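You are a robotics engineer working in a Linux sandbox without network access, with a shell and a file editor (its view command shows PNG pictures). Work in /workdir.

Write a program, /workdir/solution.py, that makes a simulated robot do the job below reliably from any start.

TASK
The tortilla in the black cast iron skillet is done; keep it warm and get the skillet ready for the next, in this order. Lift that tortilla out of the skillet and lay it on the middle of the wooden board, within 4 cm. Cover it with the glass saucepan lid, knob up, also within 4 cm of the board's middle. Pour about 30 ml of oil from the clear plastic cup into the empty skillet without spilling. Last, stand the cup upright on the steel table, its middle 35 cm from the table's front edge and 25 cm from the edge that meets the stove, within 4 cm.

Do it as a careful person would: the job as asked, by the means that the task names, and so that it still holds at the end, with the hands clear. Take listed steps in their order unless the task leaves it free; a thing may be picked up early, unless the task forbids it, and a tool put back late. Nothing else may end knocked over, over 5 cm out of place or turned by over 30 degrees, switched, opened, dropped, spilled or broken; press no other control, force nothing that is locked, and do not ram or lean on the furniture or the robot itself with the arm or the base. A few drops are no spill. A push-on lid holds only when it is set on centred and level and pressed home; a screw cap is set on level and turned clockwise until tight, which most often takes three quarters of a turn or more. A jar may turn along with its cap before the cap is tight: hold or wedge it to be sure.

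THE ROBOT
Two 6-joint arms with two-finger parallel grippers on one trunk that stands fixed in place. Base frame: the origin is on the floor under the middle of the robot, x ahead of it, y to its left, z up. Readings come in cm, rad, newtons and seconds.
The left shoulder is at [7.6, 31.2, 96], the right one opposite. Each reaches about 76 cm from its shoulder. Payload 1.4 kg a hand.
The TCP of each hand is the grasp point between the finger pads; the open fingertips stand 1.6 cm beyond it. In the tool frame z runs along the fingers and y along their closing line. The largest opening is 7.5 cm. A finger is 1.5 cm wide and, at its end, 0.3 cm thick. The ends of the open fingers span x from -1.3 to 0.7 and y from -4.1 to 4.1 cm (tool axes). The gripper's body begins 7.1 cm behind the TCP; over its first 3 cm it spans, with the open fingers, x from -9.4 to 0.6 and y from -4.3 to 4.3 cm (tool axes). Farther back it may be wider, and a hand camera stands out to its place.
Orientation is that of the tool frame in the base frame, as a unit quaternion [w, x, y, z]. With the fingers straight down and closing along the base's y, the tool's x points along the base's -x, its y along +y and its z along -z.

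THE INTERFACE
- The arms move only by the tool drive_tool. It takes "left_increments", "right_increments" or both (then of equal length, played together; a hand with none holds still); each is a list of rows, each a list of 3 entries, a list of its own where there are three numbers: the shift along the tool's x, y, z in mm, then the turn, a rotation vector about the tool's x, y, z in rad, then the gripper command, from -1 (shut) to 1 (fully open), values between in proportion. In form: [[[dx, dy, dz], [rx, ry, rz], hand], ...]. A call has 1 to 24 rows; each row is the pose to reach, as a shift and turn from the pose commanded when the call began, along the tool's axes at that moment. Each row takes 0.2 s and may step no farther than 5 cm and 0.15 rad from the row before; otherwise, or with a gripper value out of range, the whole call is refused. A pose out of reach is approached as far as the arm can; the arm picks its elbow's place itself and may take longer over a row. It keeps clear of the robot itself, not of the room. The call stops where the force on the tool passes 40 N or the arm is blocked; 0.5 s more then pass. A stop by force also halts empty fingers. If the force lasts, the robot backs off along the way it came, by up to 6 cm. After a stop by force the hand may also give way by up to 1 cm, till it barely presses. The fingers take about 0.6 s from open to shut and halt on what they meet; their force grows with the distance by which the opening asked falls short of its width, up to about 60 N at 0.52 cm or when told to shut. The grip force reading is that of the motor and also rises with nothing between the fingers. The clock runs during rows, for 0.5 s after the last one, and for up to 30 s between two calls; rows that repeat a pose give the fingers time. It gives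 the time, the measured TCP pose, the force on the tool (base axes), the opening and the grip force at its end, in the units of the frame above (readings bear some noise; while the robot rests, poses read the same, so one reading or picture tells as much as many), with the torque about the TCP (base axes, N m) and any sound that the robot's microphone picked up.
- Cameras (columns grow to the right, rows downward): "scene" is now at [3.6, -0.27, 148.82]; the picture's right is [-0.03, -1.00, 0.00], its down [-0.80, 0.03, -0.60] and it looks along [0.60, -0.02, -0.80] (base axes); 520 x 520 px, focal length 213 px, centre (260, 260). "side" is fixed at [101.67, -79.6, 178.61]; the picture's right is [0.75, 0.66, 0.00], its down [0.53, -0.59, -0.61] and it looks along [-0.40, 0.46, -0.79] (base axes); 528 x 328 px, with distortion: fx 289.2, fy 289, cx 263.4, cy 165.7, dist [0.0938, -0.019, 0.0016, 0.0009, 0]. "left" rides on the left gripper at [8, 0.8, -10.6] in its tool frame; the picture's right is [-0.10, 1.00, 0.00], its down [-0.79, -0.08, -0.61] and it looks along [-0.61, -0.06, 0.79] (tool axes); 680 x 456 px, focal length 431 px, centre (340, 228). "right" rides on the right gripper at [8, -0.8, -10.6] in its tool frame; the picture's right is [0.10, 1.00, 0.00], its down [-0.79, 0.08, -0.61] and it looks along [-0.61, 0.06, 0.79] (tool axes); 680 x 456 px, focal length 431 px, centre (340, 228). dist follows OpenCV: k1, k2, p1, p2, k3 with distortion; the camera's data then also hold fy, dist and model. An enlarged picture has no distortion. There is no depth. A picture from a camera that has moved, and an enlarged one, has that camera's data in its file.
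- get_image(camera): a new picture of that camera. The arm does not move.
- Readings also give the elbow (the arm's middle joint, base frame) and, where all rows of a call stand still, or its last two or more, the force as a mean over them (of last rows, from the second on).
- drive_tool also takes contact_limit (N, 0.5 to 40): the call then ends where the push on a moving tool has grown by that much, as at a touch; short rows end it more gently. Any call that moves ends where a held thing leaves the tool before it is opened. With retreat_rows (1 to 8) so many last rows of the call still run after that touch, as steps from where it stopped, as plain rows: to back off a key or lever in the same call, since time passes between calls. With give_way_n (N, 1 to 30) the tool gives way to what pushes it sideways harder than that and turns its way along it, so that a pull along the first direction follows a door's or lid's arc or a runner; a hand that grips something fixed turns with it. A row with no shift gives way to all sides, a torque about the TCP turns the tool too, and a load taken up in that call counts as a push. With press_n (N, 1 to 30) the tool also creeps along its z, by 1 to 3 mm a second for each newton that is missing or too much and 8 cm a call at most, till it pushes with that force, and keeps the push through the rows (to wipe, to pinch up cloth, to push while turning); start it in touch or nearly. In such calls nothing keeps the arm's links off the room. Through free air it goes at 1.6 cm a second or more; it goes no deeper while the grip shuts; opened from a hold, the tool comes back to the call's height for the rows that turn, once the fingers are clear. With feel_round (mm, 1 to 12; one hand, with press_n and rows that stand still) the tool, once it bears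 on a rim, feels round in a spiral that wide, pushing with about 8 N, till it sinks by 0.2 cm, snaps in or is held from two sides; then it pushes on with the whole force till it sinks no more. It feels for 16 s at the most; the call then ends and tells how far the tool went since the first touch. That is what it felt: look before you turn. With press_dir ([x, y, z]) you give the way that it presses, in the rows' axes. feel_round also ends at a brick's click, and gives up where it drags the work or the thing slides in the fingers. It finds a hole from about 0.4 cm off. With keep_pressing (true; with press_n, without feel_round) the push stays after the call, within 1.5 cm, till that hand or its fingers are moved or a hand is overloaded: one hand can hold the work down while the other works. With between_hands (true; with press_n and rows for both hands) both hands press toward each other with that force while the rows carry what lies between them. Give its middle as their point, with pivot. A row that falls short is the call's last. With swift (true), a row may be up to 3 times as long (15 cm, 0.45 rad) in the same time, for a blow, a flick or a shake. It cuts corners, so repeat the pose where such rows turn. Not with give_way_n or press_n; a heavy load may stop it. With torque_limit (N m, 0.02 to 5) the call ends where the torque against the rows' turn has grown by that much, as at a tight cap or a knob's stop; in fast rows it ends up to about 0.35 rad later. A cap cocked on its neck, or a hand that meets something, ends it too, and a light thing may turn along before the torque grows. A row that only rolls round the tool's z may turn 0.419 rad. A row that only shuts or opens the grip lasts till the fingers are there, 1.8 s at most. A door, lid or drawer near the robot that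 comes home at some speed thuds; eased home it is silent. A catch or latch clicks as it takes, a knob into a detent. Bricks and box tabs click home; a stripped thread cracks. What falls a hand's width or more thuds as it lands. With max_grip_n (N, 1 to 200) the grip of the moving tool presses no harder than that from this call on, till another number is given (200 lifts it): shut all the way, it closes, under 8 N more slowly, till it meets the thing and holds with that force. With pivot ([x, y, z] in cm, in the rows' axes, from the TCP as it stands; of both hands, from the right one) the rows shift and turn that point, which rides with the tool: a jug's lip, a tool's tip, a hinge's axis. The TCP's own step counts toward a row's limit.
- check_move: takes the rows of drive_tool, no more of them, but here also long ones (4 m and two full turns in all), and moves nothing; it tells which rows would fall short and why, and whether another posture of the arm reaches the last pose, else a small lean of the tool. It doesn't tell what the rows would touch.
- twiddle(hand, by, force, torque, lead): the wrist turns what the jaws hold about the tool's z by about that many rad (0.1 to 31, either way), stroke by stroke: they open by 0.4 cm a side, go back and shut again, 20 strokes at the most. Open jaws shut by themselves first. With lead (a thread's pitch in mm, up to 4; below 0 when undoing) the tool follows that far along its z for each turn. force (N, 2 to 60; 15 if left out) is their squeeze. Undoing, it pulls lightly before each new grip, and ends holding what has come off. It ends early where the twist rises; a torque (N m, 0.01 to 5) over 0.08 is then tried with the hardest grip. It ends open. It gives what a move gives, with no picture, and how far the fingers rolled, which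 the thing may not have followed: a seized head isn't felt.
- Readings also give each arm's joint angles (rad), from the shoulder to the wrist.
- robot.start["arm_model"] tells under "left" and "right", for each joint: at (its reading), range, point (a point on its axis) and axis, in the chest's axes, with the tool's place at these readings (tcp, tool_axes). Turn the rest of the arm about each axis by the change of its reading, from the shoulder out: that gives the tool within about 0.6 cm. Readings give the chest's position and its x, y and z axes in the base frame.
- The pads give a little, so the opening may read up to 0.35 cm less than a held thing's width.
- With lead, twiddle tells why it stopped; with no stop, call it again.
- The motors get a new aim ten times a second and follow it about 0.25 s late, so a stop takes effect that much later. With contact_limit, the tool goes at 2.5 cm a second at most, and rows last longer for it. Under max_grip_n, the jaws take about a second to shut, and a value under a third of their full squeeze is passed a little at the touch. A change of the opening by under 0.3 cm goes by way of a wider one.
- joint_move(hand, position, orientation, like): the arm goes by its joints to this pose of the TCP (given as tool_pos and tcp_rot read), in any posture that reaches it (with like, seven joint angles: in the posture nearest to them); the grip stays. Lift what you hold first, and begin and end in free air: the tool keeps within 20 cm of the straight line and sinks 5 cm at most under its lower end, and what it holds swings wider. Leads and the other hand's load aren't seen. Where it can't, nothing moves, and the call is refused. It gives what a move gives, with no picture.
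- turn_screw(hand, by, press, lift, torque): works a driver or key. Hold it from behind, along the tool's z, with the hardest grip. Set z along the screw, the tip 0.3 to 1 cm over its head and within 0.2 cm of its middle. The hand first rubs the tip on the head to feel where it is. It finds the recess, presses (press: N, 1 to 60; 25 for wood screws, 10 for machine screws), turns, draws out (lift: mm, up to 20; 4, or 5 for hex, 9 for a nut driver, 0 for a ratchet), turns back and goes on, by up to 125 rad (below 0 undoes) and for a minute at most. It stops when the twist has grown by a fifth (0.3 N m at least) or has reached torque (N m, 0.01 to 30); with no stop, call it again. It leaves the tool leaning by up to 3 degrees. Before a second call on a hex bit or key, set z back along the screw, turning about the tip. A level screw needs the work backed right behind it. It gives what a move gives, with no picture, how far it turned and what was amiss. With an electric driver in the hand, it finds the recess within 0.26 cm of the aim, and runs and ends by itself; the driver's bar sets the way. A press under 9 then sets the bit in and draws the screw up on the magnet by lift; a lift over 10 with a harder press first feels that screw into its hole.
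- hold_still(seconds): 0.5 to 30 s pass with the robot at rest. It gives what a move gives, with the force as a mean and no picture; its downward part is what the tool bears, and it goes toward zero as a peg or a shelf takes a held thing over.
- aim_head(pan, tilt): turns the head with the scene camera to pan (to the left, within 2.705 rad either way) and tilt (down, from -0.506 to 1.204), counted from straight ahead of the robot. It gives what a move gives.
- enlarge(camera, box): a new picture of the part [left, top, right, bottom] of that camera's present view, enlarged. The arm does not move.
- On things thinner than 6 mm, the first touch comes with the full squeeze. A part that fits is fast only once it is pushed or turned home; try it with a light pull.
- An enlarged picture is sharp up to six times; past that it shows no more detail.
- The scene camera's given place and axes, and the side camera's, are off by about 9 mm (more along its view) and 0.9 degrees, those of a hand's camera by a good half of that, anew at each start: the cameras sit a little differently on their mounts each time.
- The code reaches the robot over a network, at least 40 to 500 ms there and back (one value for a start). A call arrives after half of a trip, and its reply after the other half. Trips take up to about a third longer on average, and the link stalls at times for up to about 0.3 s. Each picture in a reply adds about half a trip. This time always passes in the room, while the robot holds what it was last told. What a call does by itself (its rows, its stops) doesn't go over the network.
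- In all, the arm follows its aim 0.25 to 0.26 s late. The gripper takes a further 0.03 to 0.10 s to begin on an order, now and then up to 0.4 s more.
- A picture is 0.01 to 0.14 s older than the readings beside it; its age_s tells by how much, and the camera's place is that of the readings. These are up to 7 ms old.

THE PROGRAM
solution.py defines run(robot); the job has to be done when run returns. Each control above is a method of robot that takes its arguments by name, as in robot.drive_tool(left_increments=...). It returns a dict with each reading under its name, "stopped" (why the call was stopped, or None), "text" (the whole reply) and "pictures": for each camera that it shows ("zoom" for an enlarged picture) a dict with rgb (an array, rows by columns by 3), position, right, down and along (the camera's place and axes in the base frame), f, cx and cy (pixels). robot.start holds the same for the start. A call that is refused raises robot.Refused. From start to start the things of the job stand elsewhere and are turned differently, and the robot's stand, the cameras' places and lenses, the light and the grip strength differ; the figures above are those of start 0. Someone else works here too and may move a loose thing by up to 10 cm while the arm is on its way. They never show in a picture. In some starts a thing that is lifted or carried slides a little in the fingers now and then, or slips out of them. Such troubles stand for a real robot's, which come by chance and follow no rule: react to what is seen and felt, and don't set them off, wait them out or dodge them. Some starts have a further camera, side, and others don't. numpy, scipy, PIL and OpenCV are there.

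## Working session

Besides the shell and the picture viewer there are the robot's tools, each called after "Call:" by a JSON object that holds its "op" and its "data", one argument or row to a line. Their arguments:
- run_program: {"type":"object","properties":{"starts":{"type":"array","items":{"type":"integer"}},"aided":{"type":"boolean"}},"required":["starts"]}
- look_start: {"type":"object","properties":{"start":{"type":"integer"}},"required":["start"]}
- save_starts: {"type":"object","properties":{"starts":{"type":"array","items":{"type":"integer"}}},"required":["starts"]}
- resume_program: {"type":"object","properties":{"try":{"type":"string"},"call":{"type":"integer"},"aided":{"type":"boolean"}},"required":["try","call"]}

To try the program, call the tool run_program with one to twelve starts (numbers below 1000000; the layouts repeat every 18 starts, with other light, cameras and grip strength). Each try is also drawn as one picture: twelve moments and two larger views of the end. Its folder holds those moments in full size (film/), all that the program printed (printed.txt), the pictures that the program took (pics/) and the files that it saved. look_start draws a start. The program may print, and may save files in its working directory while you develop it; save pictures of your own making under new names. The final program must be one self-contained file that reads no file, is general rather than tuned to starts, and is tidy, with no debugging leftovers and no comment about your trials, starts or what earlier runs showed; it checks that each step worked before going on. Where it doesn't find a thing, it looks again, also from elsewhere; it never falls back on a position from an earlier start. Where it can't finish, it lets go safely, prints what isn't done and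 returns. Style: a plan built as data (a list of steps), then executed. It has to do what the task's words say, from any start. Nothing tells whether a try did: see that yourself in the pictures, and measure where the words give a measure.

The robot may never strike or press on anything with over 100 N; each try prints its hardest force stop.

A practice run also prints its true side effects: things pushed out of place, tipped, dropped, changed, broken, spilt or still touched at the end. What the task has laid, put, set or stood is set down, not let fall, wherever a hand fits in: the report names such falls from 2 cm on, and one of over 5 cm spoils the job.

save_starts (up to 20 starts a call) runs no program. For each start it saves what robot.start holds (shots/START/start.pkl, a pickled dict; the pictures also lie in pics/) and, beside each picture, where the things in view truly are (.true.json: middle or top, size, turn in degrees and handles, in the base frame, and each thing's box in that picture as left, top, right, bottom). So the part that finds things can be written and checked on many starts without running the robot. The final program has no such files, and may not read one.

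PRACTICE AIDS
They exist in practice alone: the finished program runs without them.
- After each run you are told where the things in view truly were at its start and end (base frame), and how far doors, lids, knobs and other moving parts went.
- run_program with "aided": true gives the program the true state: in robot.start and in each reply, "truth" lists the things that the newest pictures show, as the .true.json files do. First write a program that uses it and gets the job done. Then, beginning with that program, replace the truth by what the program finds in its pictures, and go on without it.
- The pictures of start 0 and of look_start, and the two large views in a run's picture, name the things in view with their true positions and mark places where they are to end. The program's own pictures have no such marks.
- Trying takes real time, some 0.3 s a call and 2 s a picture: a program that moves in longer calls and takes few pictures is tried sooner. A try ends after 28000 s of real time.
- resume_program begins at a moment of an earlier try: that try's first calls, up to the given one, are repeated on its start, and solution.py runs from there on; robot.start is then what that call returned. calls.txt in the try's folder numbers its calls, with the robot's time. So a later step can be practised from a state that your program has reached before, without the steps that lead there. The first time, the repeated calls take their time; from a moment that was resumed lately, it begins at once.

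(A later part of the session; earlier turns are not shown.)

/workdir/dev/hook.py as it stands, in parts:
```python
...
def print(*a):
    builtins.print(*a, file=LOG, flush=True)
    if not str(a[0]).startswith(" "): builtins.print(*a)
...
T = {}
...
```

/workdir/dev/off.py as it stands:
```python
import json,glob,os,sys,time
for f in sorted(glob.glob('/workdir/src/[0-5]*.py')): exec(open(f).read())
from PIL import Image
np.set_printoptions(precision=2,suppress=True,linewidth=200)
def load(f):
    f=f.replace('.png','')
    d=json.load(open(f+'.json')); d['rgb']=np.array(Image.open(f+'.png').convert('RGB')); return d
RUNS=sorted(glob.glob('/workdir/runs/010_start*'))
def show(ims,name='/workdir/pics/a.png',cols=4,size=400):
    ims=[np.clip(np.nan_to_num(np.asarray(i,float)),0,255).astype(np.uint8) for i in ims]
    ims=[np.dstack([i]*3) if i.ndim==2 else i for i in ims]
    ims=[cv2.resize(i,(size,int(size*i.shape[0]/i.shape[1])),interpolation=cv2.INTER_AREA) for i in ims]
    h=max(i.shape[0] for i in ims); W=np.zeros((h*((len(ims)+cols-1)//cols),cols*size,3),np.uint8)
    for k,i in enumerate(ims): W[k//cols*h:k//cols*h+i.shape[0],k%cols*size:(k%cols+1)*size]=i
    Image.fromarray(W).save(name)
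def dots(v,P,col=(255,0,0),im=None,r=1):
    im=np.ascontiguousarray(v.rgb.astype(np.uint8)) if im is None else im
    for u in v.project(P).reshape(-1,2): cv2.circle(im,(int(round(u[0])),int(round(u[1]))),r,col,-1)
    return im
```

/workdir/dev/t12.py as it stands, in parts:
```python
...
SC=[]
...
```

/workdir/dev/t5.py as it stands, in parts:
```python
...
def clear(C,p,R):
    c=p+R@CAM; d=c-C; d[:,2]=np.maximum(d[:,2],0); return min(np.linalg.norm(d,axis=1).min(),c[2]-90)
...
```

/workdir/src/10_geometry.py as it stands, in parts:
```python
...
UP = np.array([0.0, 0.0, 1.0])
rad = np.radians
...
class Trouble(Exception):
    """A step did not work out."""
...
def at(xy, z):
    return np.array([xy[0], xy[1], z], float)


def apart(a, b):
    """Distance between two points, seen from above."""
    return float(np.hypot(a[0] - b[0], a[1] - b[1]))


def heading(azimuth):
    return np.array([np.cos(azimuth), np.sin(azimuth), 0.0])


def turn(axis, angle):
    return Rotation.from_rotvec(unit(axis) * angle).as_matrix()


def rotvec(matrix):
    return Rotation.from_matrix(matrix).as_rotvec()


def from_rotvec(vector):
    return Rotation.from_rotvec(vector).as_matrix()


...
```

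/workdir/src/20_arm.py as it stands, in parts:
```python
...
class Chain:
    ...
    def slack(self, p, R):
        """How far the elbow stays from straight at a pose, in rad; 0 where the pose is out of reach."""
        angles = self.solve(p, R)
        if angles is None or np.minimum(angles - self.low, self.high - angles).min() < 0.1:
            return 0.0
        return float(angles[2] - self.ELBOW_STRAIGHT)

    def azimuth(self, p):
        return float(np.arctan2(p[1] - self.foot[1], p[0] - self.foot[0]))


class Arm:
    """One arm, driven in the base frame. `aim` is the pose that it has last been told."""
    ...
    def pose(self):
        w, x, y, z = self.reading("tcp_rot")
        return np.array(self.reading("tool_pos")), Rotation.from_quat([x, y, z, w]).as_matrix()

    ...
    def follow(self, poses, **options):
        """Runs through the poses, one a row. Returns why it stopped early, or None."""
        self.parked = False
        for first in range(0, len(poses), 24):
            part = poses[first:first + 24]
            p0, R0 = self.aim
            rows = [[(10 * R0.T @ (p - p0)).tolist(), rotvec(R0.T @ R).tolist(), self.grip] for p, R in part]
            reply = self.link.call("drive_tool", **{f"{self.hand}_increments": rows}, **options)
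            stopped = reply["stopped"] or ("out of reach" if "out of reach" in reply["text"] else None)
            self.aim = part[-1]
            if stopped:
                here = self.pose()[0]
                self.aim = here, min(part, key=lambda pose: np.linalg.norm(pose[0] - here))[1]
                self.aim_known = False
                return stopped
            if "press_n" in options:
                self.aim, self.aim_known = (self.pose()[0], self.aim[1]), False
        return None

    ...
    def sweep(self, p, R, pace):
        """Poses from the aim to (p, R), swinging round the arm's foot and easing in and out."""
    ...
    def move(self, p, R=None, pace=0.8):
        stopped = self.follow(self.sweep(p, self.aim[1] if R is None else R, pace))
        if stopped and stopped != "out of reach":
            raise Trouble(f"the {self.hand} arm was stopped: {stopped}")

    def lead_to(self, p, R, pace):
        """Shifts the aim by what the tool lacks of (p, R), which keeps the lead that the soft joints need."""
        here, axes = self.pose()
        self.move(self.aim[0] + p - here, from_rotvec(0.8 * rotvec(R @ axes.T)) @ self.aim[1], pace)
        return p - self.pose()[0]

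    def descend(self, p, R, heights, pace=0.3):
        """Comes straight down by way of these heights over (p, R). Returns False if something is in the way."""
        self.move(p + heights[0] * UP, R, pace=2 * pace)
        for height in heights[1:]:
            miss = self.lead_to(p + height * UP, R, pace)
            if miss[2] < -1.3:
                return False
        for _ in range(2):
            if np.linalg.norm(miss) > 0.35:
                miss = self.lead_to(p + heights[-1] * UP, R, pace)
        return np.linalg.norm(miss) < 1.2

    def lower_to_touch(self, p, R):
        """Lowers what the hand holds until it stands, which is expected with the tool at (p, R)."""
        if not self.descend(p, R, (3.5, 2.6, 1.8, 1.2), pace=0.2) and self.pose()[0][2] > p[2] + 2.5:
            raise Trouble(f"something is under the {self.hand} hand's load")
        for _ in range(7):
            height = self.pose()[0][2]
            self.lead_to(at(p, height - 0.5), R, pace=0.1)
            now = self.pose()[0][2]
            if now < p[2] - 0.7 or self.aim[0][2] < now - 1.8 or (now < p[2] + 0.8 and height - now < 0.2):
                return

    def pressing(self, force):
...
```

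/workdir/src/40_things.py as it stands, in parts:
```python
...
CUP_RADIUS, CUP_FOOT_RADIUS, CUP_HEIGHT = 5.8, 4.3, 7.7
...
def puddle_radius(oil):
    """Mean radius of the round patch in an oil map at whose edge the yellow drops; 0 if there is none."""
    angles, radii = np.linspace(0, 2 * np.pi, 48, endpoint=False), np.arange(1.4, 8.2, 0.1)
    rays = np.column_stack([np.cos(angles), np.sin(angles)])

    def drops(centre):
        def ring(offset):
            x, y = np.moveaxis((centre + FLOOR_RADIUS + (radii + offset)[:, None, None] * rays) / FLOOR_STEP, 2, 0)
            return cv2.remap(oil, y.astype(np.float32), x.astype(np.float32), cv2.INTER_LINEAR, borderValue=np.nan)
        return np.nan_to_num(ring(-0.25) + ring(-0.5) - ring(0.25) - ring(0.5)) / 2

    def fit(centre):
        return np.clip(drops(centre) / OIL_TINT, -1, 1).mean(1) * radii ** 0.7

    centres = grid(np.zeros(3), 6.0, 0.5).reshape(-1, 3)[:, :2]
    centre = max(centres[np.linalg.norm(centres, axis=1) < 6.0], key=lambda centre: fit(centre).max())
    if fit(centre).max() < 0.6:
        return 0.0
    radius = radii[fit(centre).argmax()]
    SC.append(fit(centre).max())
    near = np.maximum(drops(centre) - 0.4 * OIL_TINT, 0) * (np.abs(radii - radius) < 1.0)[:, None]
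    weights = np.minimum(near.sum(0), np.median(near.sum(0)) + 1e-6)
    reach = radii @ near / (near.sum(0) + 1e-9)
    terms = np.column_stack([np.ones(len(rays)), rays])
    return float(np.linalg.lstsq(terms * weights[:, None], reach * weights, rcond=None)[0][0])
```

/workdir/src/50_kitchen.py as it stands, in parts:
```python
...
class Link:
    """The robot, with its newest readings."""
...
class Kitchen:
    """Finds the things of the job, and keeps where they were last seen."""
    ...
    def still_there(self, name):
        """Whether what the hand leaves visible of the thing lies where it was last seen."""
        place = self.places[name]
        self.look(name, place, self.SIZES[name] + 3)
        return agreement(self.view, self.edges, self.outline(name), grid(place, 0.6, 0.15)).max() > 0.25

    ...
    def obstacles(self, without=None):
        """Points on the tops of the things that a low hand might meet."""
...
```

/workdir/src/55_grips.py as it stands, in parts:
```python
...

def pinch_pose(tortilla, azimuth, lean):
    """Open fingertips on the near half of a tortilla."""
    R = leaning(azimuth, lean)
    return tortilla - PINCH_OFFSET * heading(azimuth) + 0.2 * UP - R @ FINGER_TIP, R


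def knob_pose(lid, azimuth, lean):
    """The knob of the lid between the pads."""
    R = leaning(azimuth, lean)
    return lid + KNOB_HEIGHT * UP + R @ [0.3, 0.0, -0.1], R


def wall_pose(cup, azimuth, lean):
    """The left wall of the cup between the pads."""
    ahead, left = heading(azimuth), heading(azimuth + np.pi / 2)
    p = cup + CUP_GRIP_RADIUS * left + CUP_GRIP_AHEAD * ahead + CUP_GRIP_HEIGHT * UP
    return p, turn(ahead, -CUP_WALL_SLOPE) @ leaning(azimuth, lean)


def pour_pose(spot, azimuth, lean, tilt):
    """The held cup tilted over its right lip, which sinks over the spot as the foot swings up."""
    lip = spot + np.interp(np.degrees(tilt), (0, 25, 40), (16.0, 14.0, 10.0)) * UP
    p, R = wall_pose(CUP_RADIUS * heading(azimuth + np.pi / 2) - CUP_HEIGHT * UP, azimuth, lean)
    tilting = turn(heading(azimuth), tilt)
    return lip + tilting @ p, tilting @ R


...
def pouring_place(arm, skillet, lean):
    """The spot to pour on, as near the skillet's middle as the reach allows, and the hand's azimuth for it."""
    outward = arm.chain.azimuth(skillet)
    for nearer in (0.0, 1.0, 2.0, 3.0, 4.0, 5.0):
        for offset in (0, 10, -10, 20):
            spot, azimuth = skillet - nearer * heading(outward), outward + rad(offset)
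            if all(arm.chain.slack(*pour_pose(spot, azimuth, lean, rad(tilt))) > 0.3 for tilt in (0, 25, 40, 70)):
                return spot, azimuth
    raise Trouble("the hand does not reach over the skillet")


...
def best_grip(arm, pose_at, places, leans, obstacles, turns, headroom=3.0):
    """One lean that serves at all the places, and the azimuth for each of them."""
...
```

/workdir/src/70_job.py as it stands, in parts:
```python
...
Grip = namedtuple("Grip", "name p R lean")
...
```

```bash
cd /workdir && cat src/70_job.py; cat dev/hook.py
```

```text
# ---------------------------------------------------------------- the job

Grip = namedtuple("Grip", "name p R lean")

OPENINGS = {"tortilla": 7.5, "lid": 7.5, "cup": 4.1}
HELD_GAPS = {"tortilla": (0.1, 2.5), "lid": (3.0, 4.8), "cup": (0.1, 1.2)}
PINCH_LEANS, KNOB_LEANS, WALL_LEANS = range(20, 53, 3), range(25, 66, 4), range(48, 71, 2)
PINCH_TURNS, KNOB_TURNS, WALL_TURNS = range(-30, 31, 10), range(-20, 21, 10), range(-20, 61, 10)
PINCH_FORCE = 8
LID_CARRY_HEIGHT = BOARD_TOP + KNOB_HEIGHT + 3.0
CUP_CARRY_HEIGHT = TABLE_TOP + HANDLE_HEIGHT + CUP_GRIP_HEIGHT + 2.5
DRY_TILT, LAST_TILT = rad(40), rad(72)


class Cook:
    """The steps of the job and their checks."""

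    def __init__(self, robot):
        self.link = Link(robot)
        self.head = Head(self.link)
        self.left, self.right = Arm(self.link, "left"), Arm(self.link, "right")
        self.kitchen = Kitchen(self.head, self.clear_view)
        self.held = {}
        self.cup_spot = self.dry_floor = None
        self.poured = 0.0

    # ------------------------------------------------------------ common moves

    def clear_view(self, swing=1.25):
        for arm in (self.right, self.left):
            if arm not in self.held:
                arm.park(swing)

    def clear_hands(self):
        self.clear_view(swing=0.9)

    def approach(self, arm, name, plan, retreat, heights=None):
        """Brings the hand over a thing and, by way of `heights`, down to it; anew if it has been moved meanwhile.

        `plan` turns the thing's place into the pose over it and the grip to go to.
        """
        hidden = False
        for _ in range(4):
            place = self.kitchen.places[name]
            hover, grip = plan(place)
            arm.move(*hover, pace=0.35 if arm in self.held else 0.8)
            if hidden or self.kitchen.still_there(name):
                if heights is None:
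                    return grip
                if arm.descend(grip.p, grip.R, heights) and (hidden or self.kitchen.still_there(name)):
                    return grip
            retreat()
            hidden = apart(self.kitchen.find(name), place) < 1.0
        raise Trouble(f"the hand does not get to the {name}")

    def close_on(self, arm, grip, **options):
        arm.fingers(0, **options)
        self.held[arm] = grip
        self.check_hold(arm)

    def check_hold(self, arm):
        name = self.held[arm].name
        least, most = HELD_GAPS[name]
        if not least < arm.gap() < most:
            raise Trouble(f"the {name} is not in the fingers as it should be")

    def set_down(self, arm, grip):
        """Lowers what the hand holds to where `grip` would take it, lets go and leaves."""
        if grip.name == "tortilla":
            arm.descend(grip.p, grip.R, (5.0, 3.0, 1.8, 0.8), pace=0.25)
        else:
            arm.lower_to_touch(grip.p, grip.R)
        arm.fingers(OPENINGS[grip.name])
        del self.held[arm]
        arm.rise(arm.TRAVEL_HEIGHT)
        arm.park()

    def let_go(self):
        """Sets what a hand still holds down where it was taken, and takes both hands away."""
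        for arm in (self.right, self.left):
            if arm in self.held and arm.gap() > 0.1:
                grip = self.held[arm]
                if apart(arm.pose()[0], grip.p) > 2:
                    height = CUP_CARRY_HEIGHT if grip.name == "cup" else arm.TRAVEL_HEIGHT
                    arm.rise(height, pace=0.3)
                    arm.move(*arm.raised(grip.p, grip.R, height), pace=0.3)
                self.set_down(arm, grip)
            self.held.pop(arm, None)
            arm.park()

    # ------------------------------------------------------------ getting ready

    def line_up_head(self):
        """Shows the head a fingertip before the board, which ties what it sees to where the hands go."""
        arm, board = self.right, self.kitchen.find("board")
        arm.fingers(0)
        for shift in ((-4, -4), (0, 0), (2, -6)):
            p = at(board[:2] + shift, BOARD_TOP + 5)
            lean, (azimuth,) = best_grip(arm, lambda p, azimuth, lean: (p, leaning(azimuth, lean)), [p],
                                         range(6, 40, 3), self.kitchen.obstacles(), [0], headroom=6)
            arm.move(p + 6 * UP, leaning(azimuth, lean))
            arm.move(p)
            p, R = arm.pose()
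            view = self.head.look(p, 8)
            pixel = spot_fingertip(view, p, R)
            arm.move(p + 6 * UP)
            if pixel is not None:
                self.head.line_up(view, pixel, p + R @ FINGER_TIP)
                arm.park()
                return
        raise Trouble("the fingertip is not to be seen")

    def survey(self):
        kitchen = self.kitchen
        kitchen.find("board")
        kitchen.find("tortilla", expected=kitchen.find_skillet())
        kitchen.find("lid")
        kitchen.find("cup")
        self.cup_spot = kitchen.find_cup_spot()

    # ------------------------------------------------------------ the tortilla

    def lay_tortilla(self):
        arm, kitchen = self.right, self.kitchen

        def plan(place):
            lean, (azimuth,) = best_grip(arm, pinch_pose, [place], PINCH_LEANS, kitchen.obstacles(), PINCH_TURNS)
            grip = Grip("tortilla", *pinch_pose(place, azimuth, lean), lean)
            return arm.raised(grip.p, grip.R, arm.TRAVEL_HEIGHT), grip

        def retreat():
            arm.park()
            kitchen.find_skillet()

        kitchen.find("tortilla")
        arm.open_on_the_way(OPENINGS["tortilla"])
        grip = self.approach(arm, "tortilla", plan, retreat, heights=(3.5, 2.2, 1.0))
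        arm.press_level(grip.p, grip.R, PINCH_FORCE)
        self.close_on(arm, grip, **arm.pressing(PINCH_FORCE))
        arm.rise(arm.TRAVEL_HEIGHT)
        self.check_hold(arm)
        lifted = arm.aim
        grip = self.approach(arm, "board", plan, lambda: arm.move(*lifted, pace=0.35))
        self.check_hold(arm)
        self.set_down(arm, grip)
        kitchen.places["tortilla"] = kitchen.places["board"]

    def tortilla_is_laid(self):
        board, tortilla = self.kitchen.find("board"), self.kitchen.find("tortilla")
        return apart(tortilla, board) < 2.6 and self.kitchen.tortilla_spread > 0.75

    # ------------------------------------------------------------ the lid

    def cover_tortilla(self):
        arm, kitchen = self.left, self.kitchen
        offset = 0.8 * (kitchen.places["tortilla"] - kitchen.places["board"])

        def fetch(lid):
            lean, (azimuth, _) = best_grip(arm, knob_pose, [lid, kitchen.places["board"] + offset], KNOB_LEANS,
                                           kitchen.obstacles("lid"), KNOB_TURNS)
            grip = Grip("lid", *knob_pose(lid, azimuth, lean), lean)
            return arm.raised(grip.p, grip.R, grip.p[2] + 7), grip

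        def bring(board):
            lean, (azimuth,) = best_grip(arm, knob_pose, [board + offset], [np.degrees(self.held[arm].lean)],
                                         kitchen.obstacles("lid"), KNOB_TURNS)
            grip = Grip("lid", *knob_pose(board + offset, azimuth, lean), lean)
            return (at(grip.p, LID_CARRY_HEIGHT), grip.R), grip

        kitchen.find("lid")
        arm.open_on_the_way(OPENINGS["lid"])
        grip = self.approach(arm, "lid", fetch, arm.park, heights=(3.5, 2.5, 1.6, 0.8, 0.0))
        self.close_on(arm, grip)
        lifted = at(grip.p, LID_CARRY_HEIGHT), grip.R
        arm.move(*lifted, pace=0.25)
        self.check_hold(arm)
        grip = self.approach(arm, "board", bring, lambda: arm.move(*lifted, pace=0.35))
        self.check_hold(arm)
        self.set_down(arm, grip)
        kitchen.places["tortilla"] = kitchen.places["board"] + offset / 0.8
        kitchen.places["lid"] = kitchen.places["board"] + offset

    def tortilla_is_covered(self):
        kitchen = self.kitchen
        before = kitchen.places["board"]
        kitchen.places["tortilla"] = kitchen.places["tortilla"] + kitchen.find("board") - before
        lid = kitchen.find("lid")
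        return apart(lid, kitchen.places["board"]) < 3.2 and apart(lid, kitchen.places["tortilla"]) < 2.2

    def keep_covered(self):
        if not self.tortilla_is_covered():
            self.cover_tortilla()

    # ------------------------------------------------------------ the oil

    def take_cup(self):
        arm, kitchen = self.right, self.kitchen

        def fetch(cup):
            lean, (azimuth, _) = best_grip(arm, wall_pose, [cup, self.cup_spot], WALL_LEANS,
                                           kitchen.obstacles("cup"), WALL_TURNS)
            grip = Grip("cup", *wall_pose(cup, azimuth, lean), lean)
            return arm.raised(grip.p, grip.R, grip.p[2] + 9), grip

        if arm not in self.held:
            kitchen.find("cup")
            arm.open_on_the_way(OPENINGS["cup"])
            self.close_on(arm, self.approach(arm, "cup", fetch, arm.park, heights=(3.5, 2.5, 1.6, 0.8, 0.0)))
            arm.rise(CUP_CARRY_HEIGHT, pace=0.3)
        self.check_hold(arm)

    def measure_oil(self):
        skillet = self.kitchen.places["skillet"]
        cup = held_cup(*self.right.pose(), self.held[self.right].lean)
        self.poured = np.pi * puddle_radius(self.head.look(skillet, 14), self.dry_floor, skillet, cup) ** 2 * PUDDLE_DEPTH

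    def pour_oil(self):
        arm, kitchen = self.right, self.kitchen
        skillet = kitchen.find_skillet()
        if self.dry_floor is None:
            self.dry_floor = yellowness(self.head.look(skillet, 14), skillet)
        self.take_cup()
        lifted, lean = arm.aim, self.held[arm].lean

        def plan(skillet):
            spot, azimuth = pouring_place(arm, skillet, lean)
            return pour_pose(spot, azimuth, lean, 0.0), lambda tilt: pour_pose(spot, azimuth, lean, tilt)

        pose_at = self.approach(arm, "skillet", plan, lambda: arm.move(*lifted, pace=0.3))
        try:
            if arm.follow([pose_at(tilt) for tilt in np.linspace(0, DRY_TILT, 21)[1:]]):
                raise Trouble("the cup could not be tilted")
            if not kitchen.still_there("skillet"):
                raise Trouble("the skillet is not under the cup")
            self.trickle(arm, pose_at)
        finally:
            arm.move(*pose_at(DRY_TILT), pace=0.5)
            arm.follow([pose_at(tilt) for tilt in np.linspace(DRY_TILT, 0, 17)[1:]])
        self.measure_oil()

    def trickle(self, arm, pose_at):
        """Tilts the cup little by little, so that the puddle grows ever more slowly, until it is large enough."""
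        tilt, history = DRY_TILT, []
        while tilt < LAST_TILT and len(history) < 80:
            self.check_hold(arm)
            self.measure_oil()
            history.append((self.link.state["time"], self.poured))
            then, before = history[-3:][0]
            flow = max(0.0, self.poured - before) / max(history[-1][0] - then, 1.0)
            missing = OIL_WANTED - self.poured
            if missing < 0.6 + 1.3 * flow:
                return
            tilt += rad(np.clip(0.6 * (np.clip(missing / 7, 0.8, 2.5) - flow), 0.0, 1.5))
            if arm.follow([pose_at(tilt)] * 4):
                raise Trouble("the cup could not be tilted further")

    def oil_is_poured(self):
        if self.poured > 1.3 * OIL_WANTED:
            print(f"More oil than asked has gone into the skillet: about {self.poured:.0f} ml.")
        return self.poured > 0.85 * OIL_WANTED

    def stand_cup(self):
        arm = self.right
        self.take_cup()
        lean, (azimuth,) = best_grip(arm, wall_pose, [self.cup_spot], [np.degrees(self.held[arm].lean)],
                                     self.kitchen.obstacles("cup"), WALL_TURNS)
        grip = Grip("cup", *wall_pose(self.cup_spot, azimuth, lean), lean)
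        arm.move(*arm.raised(grip.p, grip.R, CUP_CARRY_HEIGHT), pace=0.3)
        self.check_hold(arm)
        self.set_down(arm, grip)
        self.kitchen.places["cup"] = self.cup_spot

    def cup_is_in_place(self):
        return apart(self.kitchen.find("cup"), self.cup_spot) < 2.5


# ---------------------------------------------------------------- the plan

Step = namedtuple("Step", "title do check tries", defaults=(None, 3))

PLAN = [
    Step("take the hands out of the view", Cook.clear_hands),
    Step("line the head camera up with the hands", Cook.line_up_head),
    Step("find the things and the table's edges", Cook.survey),
    Step("lay the tortilla on the middle of the board", Cook.lay_tortilla, Cook.tortilla_is_laid, 6),
    Step("cover the tortilla with the lid", Cook.cover_tortilla, Cook.tortilla_is_covered, 4),
    Step("pour the oil into the skillet", Cook.pour_oil, Cook.oil_is_poured, 4),
    Step("stand the cup on its spot", Cook.stand_cup, Cook.cup_is_in_place, 4),
    Step("see that the lid still covers the tortilla", Cook.keep_covered, Cook.tortilla_is_covered),
]


def attempt(cook, action):
    """Whether the action ran without trouble and did not answer False."""
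    try:
        return action(cook) is not False
    except (Trouble, cook.link.robot.Refused) as trouble:
        print(f"Trouble: {trouble}.")
        if action is not Cook.let_go:
            attempt(cook, Cook.let_go)
        return False


def run(robot):
    cook = Cook(robot)
    for number, step in enumerate(PLAN):
        for _ in range(step.tries):
            if attempt(cook, step.do) and (step.check is None or attempt(cook, step.check)):
                break
        else:
            attempt(cook, Cook.let_go)
            print("Not done: " + "; ".join(rest.title for rest in PLAN[number:]) + ".")
            return
    print(f"Done, with about {cook.poured:.0f} ml of oil in the skillet.")


# ---- development hook
import json, time, pickle, builtins
LOG = open("log.txt", "w")
def print(*a):
    builtins.print(*a, file=LOG, flush=True)
    if not str(a[0]).startswith(" "): builtins.print(*a)
def _vd(v, **k): return dict(rgb=v.rgb.astype(np.uint8), eye=v.eye, axes=v.axes, f=v.f, middle=v.middle, **k)
_puddle = puddle_radius
PUD = []
LK = []
def puddle_radius(view, dry, skillet, hidden, *a):
    r = _puddle(view, dry, skillet, hidden, *a)
    PUD.append(_vd(view, skillet=skillet, hidden=hidden, r=r, t=LK[0].state["time"]))
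    return r
_yel = yellowness
def yellowness(view, skillet):
    if not PUD: PUD.append(_vd(view, skillet=skillet))
    return _yel(view, skillet)
np.set_printoptions(precision=2, suppress=True, linewidth=200)
T = {}
TN = {"board": "wooden board", "skillet": "cast iron skillet", "tortilla": "tortilla", "lid": "saucepan lid", "cup": "deli cup"}
N = [0]
def tru(name):
    t = T.get(TN[name])
    if t is None: return None
    c = np.array(t["centre"], float)
    return c - 6.4 * heading(rad(t["yaw"])) if name == "skillet" else c
def brief(name):
    t = T.get(TN[name])
    return "" if t is None else f"{name} {t['centre']} tilt {t.get('tilt')} z {t.get('foot_top_z', t.get('top_z'))} open {t.get('lies_open', '')}"
_call = Link.call
def call(self, name, **kw):
    LK[:] = [self]
    r = _call(self, name, **kw); N[0] += 1
    for t in r.get("truth") or []: T[t["name"]] = t
    if r["stopped"] or "out of reach" in r["text"]: print("!!", N[0], name, r["stopped"], [l[:90] for l in r["text"].split("\n") if "reach" in l][:1])
    if "press_n" in kw:
        a = ARM[0]; p, R = a.pose(); u = unit(at(R[:, 2], 0))
        print("     press", N[0], "roll %.1f" % np.degrees(np.arcsin(R[2, 1])), "M %.2f" % (a.reading("moment") @ u), "Fz", a.reading("contact_force")[2], "pitch %.1f" % np.degrees(np.arccos(-R[2, 2])), p + R @ FINGER_TIP, a.gap(), brief("tortilla"))
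    return r
Link.call = call
def wrap(cls, name, after):
    f = getattr(cls, name)
    def g(self, *a, **k):
        r = f(self, *a, **k); after(self, r, *a, **k); return r
    setattr(cls, name, g)
ARM = []
wrap(Cook, "__init__", lambda c, r, *a: ARM.append(c.right))
LAST = {}
_match = match
def match(*a):
    r = _match(*a); LAST["score"] = max(LAST.get("score", 0), r[1]); return r
def _inspect(self, r, name, *a, **k):
    t = tru(name)
    print("   see", N[0], name, r, "%.2f" % LAST.pop("score", self.tortilla_spread), self.places.get(name), "" if t is None or not r else (self.places[name] - t)[:2])
    if name == "cup" and r: pickle.dump(_vd(self.view, cup=self.places[name]), open("cup%03d.pkl" % N[0], "wb"))
wrap(Kitchen, "inspect", _inspect)
def _still(self, r, name):
    print("   still", N[0], name, r, "%.2f" % agreement(self.view, self.edges, self.outline(name), grid(self.places[name], 0.6, 0.15)).max(), brief(name))
wrap(Kitchen, "still_there", _still)
wrap(Kitchen, "find_cup_spot", lambda s, r: print("   spot", r, "handle", np.degrees(s.handle_turn), T.get(TN["skillet"], {}).get("yaw", 0) % 360))
def _pose(a):
    p, R = a.pose(); return f"at {p} lead {a.aim[0] - p} dR {np.degrees(rotvec(a.aim[1] @ R.T))} F {a.reading('contact_force')} gap {a.gap()}"
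wrap(Arm, "lead_to", lambda a, r, p, R, *x, **k: print("     lead", N[0], a.hand, "miss", r, np.degrees(rotvec(R @ a.pose()[1].T)), _pose(a)))
def _fing(a, r, o, **k):
    print("   fingers", N[0], a.hand, o, _pose(a)); print("      ", brief("lid") if a.hand == "left" else brief("tortilla") + " | " + brief("cup"))
wrap(Arm, "fingers", _fing)
_hold = Cook.check_hold
def check_hold(c, a):
    print("   hold", N[0], _pose(a), brief(c.held[a].name)); _hold(c, a)
Cook.check_hold = check_hold
_best = best_grip
def best_grip(arm, f, places, leans, obs, *a, **k):
    t = time.process_time(); r = _best(arm, f, places, leans, obs, *a, **k)
    print("   grip", f.__name__, round(np.degrees(r[0])), [round(np.degrees(z - arm.chain.azimuth(p))) for z, p in zip(r[1], places)], [round(float(camera_room(obs, *f(p, z, r[0]))), 1) for z, p in zip(r[1], places)], "%.1fs" % (time.process_time() - t)); return r
def _oil(c, r):
    p, R = c.right.pose(); up = R @ wall_pose(np.zeros(3), 0.0, c.held[c.right].lean)[1].T @ UP
    PUD[-1]["tilt"] = np.degrees(np.arccos(up[2]))
    print("   oil", N[0], "t=%.1f" % c.link.state["time"], "%.1f ml" % c.poured, "tilt %.1f" % PUD[-1]["tilt"], brief("cup"))
wrap(Cook, "measure_oil", _oil)
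_attempt = attempt
def attempt(cook, action):
    r = _attempt(cook, action)
    print(*([" step"] if r else ["FAILED"]), action.__name__, r, N[0], "t=%.0f" % cook.link.state["time"]); return r
_run = run
def run(robot):
    for t in robot.start.get("truth") or []: T[t["name"]] = t
    try: _run(robot)
    finally:
        if PUD: pickle.dump(PUD, open("pud.pkl", "wb"))
```

```bash
cd /workdir && ls runs | tail -8; grep -h "^!!" runs/017_*/log.txt | cut -c1-260; grep -rh "commanded pose is now" runs/017_*/calls.txt | head -3 | cut -c1-400; ls runs/017_*120*/ | head -20; cat dev/t12.py; cat dev/pud.py
```

```text
015_start120
016_start116
017_start109
017_start111
017_start113
017_start116
017_start120
017_start122
!! 101 drive_tool None ["left hand out of reach, approached as far as the arm can: row 1 (row 1: the arm can't take"]
!! 129 drive_tool stopped in row 1 (right hand): the held thing left the tool; the commanded pose is now the measured one []
!! 67 drive_tool None ["right hand out of reach, approached as far as the arm can: row 1 (row 1: the arm can't tak"]
!! 159 drive_tool stopped in row 15 (right hand): the held thing left the tool; the commanded pose is now the measured one []
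!! 52 drive_tool None ["right hand out of reach, approached as far as the arm can: row 3 (row 3: the arm can't tak"]
calls.txt
cup033.pkl
cup113.pkl
cup128.pkl
cup204.pkl
film
film.png
log.txt
pics
printed.txt
pud.pkl
solution.py
exec(open('/workdir/dev/pud.py').read())
SC=[]
for r in sorted(sum([glob.glob('/workdir/runs/'+a) for a in sys.argv[1:]],[])):
    if not os.path.exists(r+'/pud.pkl'): continue
    P=pud(r); sk=P[0]['skillet']; dry=yellowness(mk(P[0]),sk); out=[]; t=time.time()
    for d in P[1:]:
        m=oil_map(mk(d),dry,d['skillet'],d['hidden']); out.append(np.pi*puddle_radius(m)**2*PUDDLE_DEPTH)
    C=cups(r); a,b=level(C[0],True),level(C[-1],True)
    print(r[-4:],' '.join('%.1f'%x for x in out),'| cup %.1f'%((a[0]-b[0])*np.pi*((a[1]+b[1])/2*5.68/a[2])**2),'%.2fs'%((time.time()-t)/len(P)))
    print("      ",np.array(SC)); SC.clear()
exec(open('/workdir/dev/off.py').read())
import pickle
from scipy.ndimage import gaussian_filter
from scipy.optimize import minimize
def mk(d):
    v=View.__new__(View); v.rgb=d['rgb'].astype(np.float32); v.eye=d['eye']; v.axes=d['axes']; v.f=d['f']; v.middle=d['middle']; return v
def level(d,full=False):
    v=mk(d); c=d['cup']; L=v.logs(1.0); B=L.mean(2)
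    ridge=cv2.GaussianBlur(np.minimum(B-cv2.medianBlur(B,5)*0-cv2.GaussianBlur(B,(0,0),8),0.12),(0,0),2.0)
    def rim(x): return -v.sample(ridge,(c+[x[0],x[1],0]+circle(x[2],7.6,200)[:,0])[None]).mean()
    x=min((minimize(rim,[a,0,5.7],method='Nelder-Mead',options=dict(initial_simplex=np.array([a,0,5.7])+0.08*np.vstack([np.zeros(3),np.eye(3)]),xatol=1e-3,fatol=1e-7)) for a in (-0.3,0,0.3)),key=lambda r:r.fun).x
    c=c+[x[0],x[1],0]; a=np.arctan2(*(v.eye-c)[[1,0]])
    H=np.arange(0.5,3,0.01); out=[]
    for ang,ch in ((a,L[...,0]-L[...,1]),(a+np.pi,-B)):
        P=np.array([c+circle(4.6,h,60,(ang-0.5,ang+0.5))[:,0] for h in H])
        g=-gaussian_filter(np.median(v.sample(np.ascontiguousarray(ch),P),axis=1),4,order=1)
        w=np.maximum(g-0.6*g.max(),0); out.append((H*w).sum()/w.sum())
    el=np.arctan2(v.eye[2]-92,apart(v.eye,c))
    h=np.mean(out); r=4.6+(out[1]-out[0])/2/np.tan(el)
    return (h,r,x[2]) if full else h
def cups(r): return [pickle.load(open(f,'rb')) for f in sorted(glob.glob(r+'/cup*.pkl'))]
def pud(r): return pickle.load(open(r+'/pud.pkl','rb'))
```

```bash
cd /workdir && python3 - <<'EOF'
import re
def sub(path, old, new, count=1):
    s = open(path).read()
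    assert old in s, (path, old)
    open(path, 'w').write(s.replace(old, new, count))

sub('src/40_things.py', "    SC.append(fit(centre).max())\n", "")
s = open('src/40_things.py').read()
if not s.endswith("\n\n\n"): open('src/40_things.py','w').write(s.rstrip("\n") + "\n\n\n")
sub('dev/t12.py', '    print("      ",np.array(SC)); SC.clear()\n', '')
sub('dev/t12.py', 'SC=[]\n', '')

# ---- arm
sub('src/20_arm.py', '''            if stopped:
                here = self.pose()[0]
''', '''            if stopped and "now the measured one" in stopped:
                self.aim, self.aim_known = self.pose(), True
                return stopped
            if stopped:
                here = self.pose()[0]
''')
sub('src/20_arm.py', '''        self.move(self.aim[0] + p - here, from_rotvec(0.8 * rotvec(R @ axes.T)) @ self.aim[1], pace)
        return p - self.pose()[0]

    def descend(self, p, R, heights, pace=0.3):
        """Comes straight down by way of these heights over (p, R). Returns False if something is in the way."""
        self.move(p + heights[0] * UP, R, pace=2 * pace)
        for height in heights[1:]:
            miss = self.lead_to(p + height * UP, R, pace)
            if miss[2] < -1.3:
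                return False
        for _ in range(2):
            if np.linalg.norm(miss) > 0.35:
                miss = self.lead_to(p + heights[-1] * UP, R, pace)
        return np.linalg.norm(miss) < 1.2

    def lower_to_touch(self, p, R):
        """Lowers what the hand holds until it stands, which is expected with the tool at (p, R)."""
        if not self.descend(p, R, (3.5, 2.6, 1.8, 1.2), pace=0.2) and self.pose()[0][2] > p[2] + 2.5:
            raise Trouble(f"something is under the {self.hand} hand's load")
        for _ in range(7):
            height = self.pose()[0][2]
            self.lead_to(at(p, height - 0.5), R, pace=0.1)
            now = self.pose()[0][2]
            if now < p[2] - 0.7 or self.aim[0][2] < now - 1.8 or (now < p[2] + 0.8 and height - now < 0.2):
                return
''', '''        self.move(self.aim[0] + p - here, R @ axes.T @ self.aim[1], pace)
        return p - self.pose()[0]

    def settle_at(self, p, R, pace, within):
        """Leads the tool to (p, R), again and again while the friction or a load keeps it from there."""
        for _ in range(3):
            if np.linalg.norm(p - self.pose()[0]) > within and not self.bears_down():
                self.lead_to(p, R, pace)

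    def bears_down(self):
        return self.aim[0][2] < self.pose()[0][2] - 1.3

    def descend(self, p, R, heights, pace=0.3):
        """Comes straight down by way of these heights over (p, R). Returns False if something is in the way."""
        self.lead_to(p + heights[0] * UP, R, 2 * pace)
        for height in heights[1:]:
            miss = self.lead_to(at(p, min(p[2] + height, self.pose()[0][2])), R, pace)
            if miss[2] < -1.0 and self.bears_down():
                return False
        self.settle_at(p + heights[-1] * UP, R, pace, within=0.35)
        return np.linalg.norm(p + heights[-1] * UP - self.pose()[0]) < 1.2

    def lower_to_touch(self, p, R):
        """Lowers what the hand holds until it stands, which is expected with the tool at (p, R)."""
        if not self.descend(p, R, (3.5, 2.6, 1.8, 1.2), pace=0.2) and self.pose()[0][2] > p[2] + 2.5:
            raise Trouble(f"something is under the {self.hand} hand's load")
        halts = 0
        for _ in range(8):
            height = self.pose()[0][2]
            self.lead_to(at(p, height - 0.5), R, pace=0.1)
            now = self.pose()[0][2]
            halts = halts + 1 if height - now < 0.2 else 0
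            if now < p[2] - 0.7 or halts >= (1 if now < p[2] + 0.6 else 3):
                return
''')

# ---- kitchen
sub('src/50_kitchen.py', ".max() > 0.25", ".max() > 0.2")

# ---- grips
sub('src/55_grips.py', '''def pinch_pose(''', '''class Grip(namedtuple("Grip", "name place azimuth lean p R")):
    """The pose (p, R) in which the tool holds a thing that stands at `place`."""

    def moved(self, place, azimuth):
        turning = turn(UP, azimuth - self.azimuth)
        return self._replace(place=place, azimuth=azimuth, p=place + turning @ (self.p - self.place),
                             R=turning @ self.R)


def pinch_pose(''')
sub('src/55_grips.py', "R @ [0.3, 0.0, -0.1], R", "R @ [0.0, 0.0, -0.7], R")
sub('src/55_grips.py', '''def pour_pose(spot, azimuth, lean, tilt):
    """The held cup tilted over its right lip, which sinks over the spot as the foot swings up."""
    lip = spot + np.interp(np.degrees(tilt), (0, 25, 40), (16.0, 14.0, 10.0)) * UP
    p, R = wall_pose(CUP_RADIUS * heading(azimuth + np.pi / 2) - CUP_HEIGHT * UP, azimuth, lean)
    tilting = turn(heading(azimuth), tilt)
    return lip + tilting @ p, tilting @ R
''', '''def pour_pose(spot, azimuth, lean, tilt, height):
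    """The held cup tilted over its right lip, which is `height` above the spot."""
    p, R = wall_pose(CUP_RADIUS * heading(azimuth + np.pi / 2) - CUP_HEIGHT * UP, azimuth, lean)
    tilting = turn(heading(azimuth), tilt)
    return spot + height * UP + tilting @ p, tilting @ R
''')
sub('src/55_grips.py', '''            if all(arm.chain.slack(*pour_pose(spot, azimuth, lean, rad(tilt))) > 0.3 for tilt in (0, 25, 40, 70)):
''', '''            if all(arm.chain.slack(*pour_pose(spot, azimuth, lean, *pose)) > 0.3 for pose in poses):
''')
sub('src/55_grips.py', '''    outward = arm.chain.azimuth(skillet)
''', '''    outward = arm.chain.azimuth(skillet)
    poses = (0.0, LIP_UPRIGHT), (DRY_TILT, LIP_HIGH), (DRY_TILT, LIP_LOW), (LAST_TILT, LIP_LOW)
''')
sub('src/55_grips.py', '''rad(10)

''', '''rad(10)
DRY_TILT, LAST_TILT = rad(40), rad(68)
LIP_UPRIGHT, LIP_HIGH, LIP_LOW = 17.0, 14.0, 10.0

''')
EOF
python3 dev/t10.py 2>&1 | head -30; cat dev/t10.py; cat dev/off.py
```

```text
Traceback (most recent call last):
  File "/workdir/dev/t10.py", line 15, in <module>
    [np.array([a.chain.slack(*pour_pose(sk,a.chain.azimuth(sk)+rad(o),rad(54),rad(k))) for k in (0,25,40,70)]) for o in (0,15)])
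                              ~~~~~~~~~^^^^^^^^^^^^^^^^^^^^^^^^^^^^^^^^^^^^^^^^^^^^^^
TypeError: pour_pose() missing 1 required positional argument: 'height'
exec(open('/workdir/dev/off.py').read())
import pickle
class Rb: pass
GO={0:(65,-5),1:(65,-15),2:(70,-10)}
for n in range(18):
    st=pickle.load(open('/workdir/shots/%d/start.pkl'%n,'rb')); rb=Rb(); rb.start=st; L=Link(rb)
    d=json.load(open('/workdir/shots/%d/pics/000_scene.true.json'%n)); T={t['name']:t for t in (d if isinstance(d,list) else d['things'])}
    a=Arm(L,'right'); K=Kitchen(None,None)
    s=T['cast iron skillet']; K.handle_turn=rad(s['yaw']); sk=K.places['skillet']=at(np.array(s['centre'])-6.4*heading(K.handle_turn),90)
    K.places['cup']=at(T['deli cup']['centre'],90); t=at(T['tortilla']['centre'],90.5)
    b=T['wooden board']; K.places['board']=at(b['centre'],92.2); K.board_turn=rad(b['yaw']+90)
    lean,(az,)=best_grip(a,pinch_pose,[t],range(20,53,3),K.obstacles(),range(-30,31,10))
    cl,azs=best_grip(a,wall_pose,[K.places['cup']],range(48,71,2),K.obstacles('cup'),range(-20,61,10))
    print(n,round(np.degrees(lean)),round(np.degrees(az-a.chain.azimuth(t))),'%.1f'%camera_room(K.obstacles(),*pinch_pose(t,az,lean)),'%.2f'%a.chain.slack(*pinch_pose(t,az,lean)),sk[:2],'cup',K.places['cup'][:2],round(np.degrees(cl)),
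      [np.array([a.chain.slack(*pour_pose(sk,a.chain.azimuth(sk)+rad(o),rad(54),rad(k))) for k in (0,25,40,70)]) for o in (0,15)])
import json,glob,os,sys,time
for f in sorted(glob.glob('/workdir/src/[0-5]*.py')): exec(open(f).read())
from PIL import Image
np.set_printoptions(precision=2,suppress=True,linewidth=200)
def load(f):
    f=f.replace('.png','')
    d=json.load(open(f+'.json')); d['rgb']=np.array(Image.open(f+'.png').convert('RGB')); return d
RUNS=sorted(glob.glob('/workdir/runs/010_start*'))
def show(ims,name='/workdir/pics/a.png',cols=4,size=400):
    ims=[np.clip(np.nan_to_num(np.asarray(i,float)),0,255).astype(np.uint8) for i in ims]
    ims=[np.dstack([i]*3) if i.ndim==2 else i for i in ims]
    ims=[cv2.resize(i,(size,int(size*i.shape[0]/i.shape[1])),interpolation=cv2.INTER_AREA) for i in ims]
    h=max(i.shape[0] for i in ims); W=np.zeros((h*((len(ims)+cols-1)//cols),cols*size,3),np.uint8)
    for k,i in enumerate(ims): W[k//cols*h:k//cols*h+i.shape[0],k%cols*size:(k%cols+1)*size]=i
    Image.fromarray(W).save(name)
def dots(v,P,col=(255,0,0),im=None,r=1):
    im=np.ascontiguousarray(v.rgb.astype(np.uint8)) if im is None else im
    for u in v.project(P).reshape(-1,2): cv2.circle(im,(int(round(u[0])),int(round(u[1]))),r,col,-1)
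    return im
```

```bash
cd /workdir && python3 - <<'EOF'
s=open('dev/t10.py').read()
s=s[:s.index("    print(n,")]+'''    spot,az=pouring_place(a,sk,cl)
    print(n,sk[:2],'cup',K.places['cup'][:2],round(np.degrees(cl)),'nearer %.0f off %.0f'%(apart(spot,sk),np.degrees(az-a.chain.azimuth(sk))),
      np.array([a.chain.slack(*pour_pose(sk,a.chain.azimuth(sk),cl,rad(k),h)) for k,h in ((0,17),(0,16),(20,15.5),(40,14),(40,10),(68,10))]), 'handle %.0f'%(np.degrees(K.handle_turn)%360))
'''
open('dev/t10.py','w').write(s)
EOF
python3 dev/t10.py
```

```text
0 [ 55.7  -42.81] cup [68.1 -8.7] 54 nearer 0 off 0 [1.01 1.06 0.99 1.05 1.24 1.32] handle 301
1 [ 62.23 -41.03] cup [64.7 -4.2] 52 nearer 0 off 0 [0.42 0.51 0.39 0.51 0.79 0.91] handle 231
2 [ 54.84 -44.07] cup [ 71.  -17.1] 56 nearer 0 off 0 [1.1  1.15 1.09 1.14 1.31 1.39] handle 348
3 [ 63.45 -52.82] cup [ 73.6 -27.7] 60 nearer 0 off 0 [0.37 0.46 0.3  0.43 0.71 0.81] handle 187
4 [ 57.52 -50.89] cup [ 73.6 -23.5] 62 nearer 0 off 0 [1.02 1.06 1.   1.04 1.21 1.27] handle 304
5 [ 58.87 -47.7 ] cup [ 72.7 -14.9] 58 nearer 0 off 0 [0.87 0.92 0.85 0.91 1.1  1.17] handle 319
6 [ 64.4  -40.32] cup [ 74.2 -20.5] 64 nearer 0 off 0 [0.84 0.89 0.81 0.86 1.04 1.1 ] handle 2
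7 [ 57.87 -43.34] cup [67.4 -7.4] 54 nearer 0 off 0 [0.87 0.92 0.85 0.92 1.11 1.2 ] handle 282
8 [ 64.07 -49.08] cup [ 75.  -23.5] 60 nearer 0 off 0 [0.47 0.54 0.42 0.52 0.78 0.87] handle 253
9 [ 57.5 -53.6] cup [ 71.8 -30.2] 56 nearer 0 off 0 [0.72 0.78 0.69 0.77 0.98 1.07] handle 270
10 [ 54.1  -43.75] cup [ 70.3 -12.4] 56 nearer 0 off 0 [1.15 1.19 1.13 1.18 1.35 1.42] handle 298
11 [ 62.36 -39.82] cup [ 69.1 -11.9] 54 nearer 0 off 0 [0.56 0.63 0.54 0.63 0.87 0.98] handle 265
12 [ 63.34 -43.11] cup [ 70.4 -14.7] 54 nearer 0 off 0 [0.35 0.45 0.3  0.45 0.74 0.86] handle 188
13 [ 55.82 -41.75] cup [ 68.5 -15. ] 52 nearer 0 off 0 [0.95 1.   0.94 1.   1.19 1.28] handle 356
14 [ 54.55 -52.  ] cup [ 76.9 -29.7] 64 nearer 0 off 0 [1.21 1.25 1.19 1.22 1.38 1.43] handle 314
15 [ 57.9 -41. ] cup [ 65. -15.] 48 nearer 0 off 0 [0.64 0.71 0.63 0.73 0.96 1.07] handle 0
16 [ 61.49 -40.  ] cup [ 69.9 -16.5] 54 nearer 0 off 0 [0.64 0.71 0.62 0.71 0.93 1.03] handle 271
17 [ 57.9 -41. ] cup [ 65. -15.] 48 nearer 0 off 0 [0.64 0.71 0.63 0.73 0.96 1.07] handle 0
```

```bash
cd /workdir && cat > dev/t14.py <<'EOF'
exec(open('/workdir/dev/off.py').read())
import pickle
class Rb: pass
for n in range(18):
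    st=pickle.load(open('/workdir/shots/%d/start.pkl'%n,'rb')); rb=Rb(); rb.start=st; L=Link(rb)
    d=json.load(open('/workdir/shots/%d/pics/000_scene.true.json'%n)); T={t['name']:t for t in (d if isinstance(d,list) else d['things'])}
    if n==0: print([ (t['name'],t['centre']) for t in T.values()])
    a=Arm(L,'left'); K=Kitchen(None,None)
    s=T['cast iron skillet']; K.handle_turn=rad(s['yaw']); sk=K.places['skillet']=at(np.array(s['centre'])-6.4*heading(K.handle_turn),90)
    cup=K.places['cup']=at(T['deli cup']['centre'],90); lid=at(T['saucepan lid']['centre'],90)
    b=T['wooden board']; B=K.places['board']=at(b['centre'],92.2); K.board_turn=rad(b['yaw']+90)
    out=[]
    for hr in (3,6,8):
      try:
        lean,az=best_grip(a,knob_pose,[lid,B],range(25,66,4),K.obstacles('lid'),range(-20,21,10),hr); out.append((round(np.degrees(lean)),round(np.degrees(az[0]-a.chain.azimuth(lid))),round(np.degrees(az[1]-a.chain.azimuth(B)))))
      except Trouble: out.append(None)
    a.aim=(lid,np.eye(3)); P=np.array([p for p,R in a.sweep(B,np.eye(3),0.2)])
    print(n,'lid',lid[:2],'board',B[:2],'cup',cup[:2],'gap to cup %.1f'%(min(apart(p,cup) for p in P)-14.8),out)
EOF
python3 dev/t14.py
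```

```text
Traceback (most recent call last):
  File "/workdir/dev/t14.py", line 7, in <module>
    if n==0: print([ (t['name'],t['centre']) for t in T.values()])
                                ~^^^^^^^^^^
KeyError: 'centre'
```

```bash
cd /workdir && sed -i "s/(t\['name'\],t\['centre'\]) for/(t['name'],t.get('centre')) for/" dev/t14.py && python3 dev/t14.py
```

```text
[('tortilla', [56.0, -42.5, 90.6]), ('board', None), ('saucepan lid', [44.1, 29.1, 92.9]), ('deli cup', [68.1, -8.7, 93.8]), ('cast iron skillet', [59.0, -48.3, 93.4]), ('steel table', None), ('hot plate knob', [48.2, -44.0, 80.0]), ('wooden board', [44.0, -8.0, 91.1]), ('middle drawer', [46.9, 48.2, 75.4]), ('cooler handle', [60.7, 59.5, 100.0]), ('offset spatula', [42.0, 74.9, 91.4]), ('right drawer', [46.9, 0.9, 75.4])]
0 lid [44.1 29.1] board [44. -8.] cup [68.1 -8.7] gap to cup 8.1 [(33, 0, 0), (37, 0, 0), (41, 0, 0)]
1 lid [37.8 25. ] board [44. -8.] cup [64.7 -4.2] gap to cup 5.1 [(33, 0, 0), (37, 0, 0), (41, 0, 0)]
2 lid [47.  25.9] board [44. -8.] cup [ 71.  -17.1] gap to cup 13.5 [(33, 0, 0), (37, 0, 0), (41, 0, 0)]
3 lid [51. 17.] board [ 44. -18.] cup [ 73.6 -27.7] gap to cup 15.9 [(49, 0, 0), (53, 0, 0), (57, 0, 0)]
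4 lid [42.7 22.6] board [ 42.3 -16.4] cup [ 73.6 -23.5] gap to cup 16.9 [(45, 0, 0), (49, 0, 0), (53, 0, 0)]
5 lid [47.5 28.4] board [ 49. -13.] cup [ 72.7 -14.9] gap to cup 8.2 [(49, 0, 0), (53, 0, 0), (53, 0, 0)]
6 lid [51.1 27.5] board [44. -8.] cup [ 74.2 -20.5] gap to cup 17.6 [(33, 0, 0), (37, 0, 0), (41, 0, 0)]
7 lid [40.6 30.8] board [44. -8.] cup [67.4 -7.4] gap to cup 7.4 [(33, 0, 0), (37, 0, 0), (41, 0, 0)]
8 lid [54.1 21.3] board [ 49. -13.] cup [ 75.  -23.5] gap to cup 13.2 [(49, 0, 0), (53, 0, 0), (53, 0, 0)]
9 lid [44.3 23.2] board [ 41.3 -16.1] cup [ 71.8 -30.2] gap to cup 18.8 [(45, 0, 0), (49, 0, 0), (49, 0, 0)]
10 lid [46.4 29.6] board [44. -8.] cup [ 70.3 -12.4] gap to cup 11.0 [(33, 0, 0), (37, 0, 0), (41, 0, 0)]
11 lid [47.5 27.9] board [44. -8.] cup [ 69.1 -11.9] gap to cup 9.7 [(33, 0, 0), (37, 0, 0), (41, 0, 0)]
12 lid [39.1 26. ] board [44. -8.] cup [ 70.4 -14.7] gap to cup 12.4 [(33, 0, 0), (37, 0, 0), (41, 0, 0)]
13 lid [42.8 24.4] board [44. -8.] cup [ 68.5 -15. ] gap to cup 10.7 [(33, 0, 0), (37, 0, 0), (41, 0, 0)]
14 lid [43.9 17.2] board [ 44. -18.] cup [ 76.9 -29.7] gap to cup 20.1 [(49, 0, 0), (53, 0, 0), (57, 0, 0)]
15 lid [44. 21.] board [44. -8.] cup [ 65. -15.] gap to cup 7.3 [(33, 0, 0), (37, 0, 0), (41, 0, 0)]
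16 lid [48.3 32.3] board [44. -8.] cup [ 69.9 -16.5] gap to cup 12.0 [(33, 0, 0), (37, 0, 0), (41, 0, 0)]
17 lid [44. 21.] board [44. -8.] cup [ 65. -15.] gap to cup 7.3 [(33, 0, 0), (37, 0, 0), (41, 0, 0)]
```

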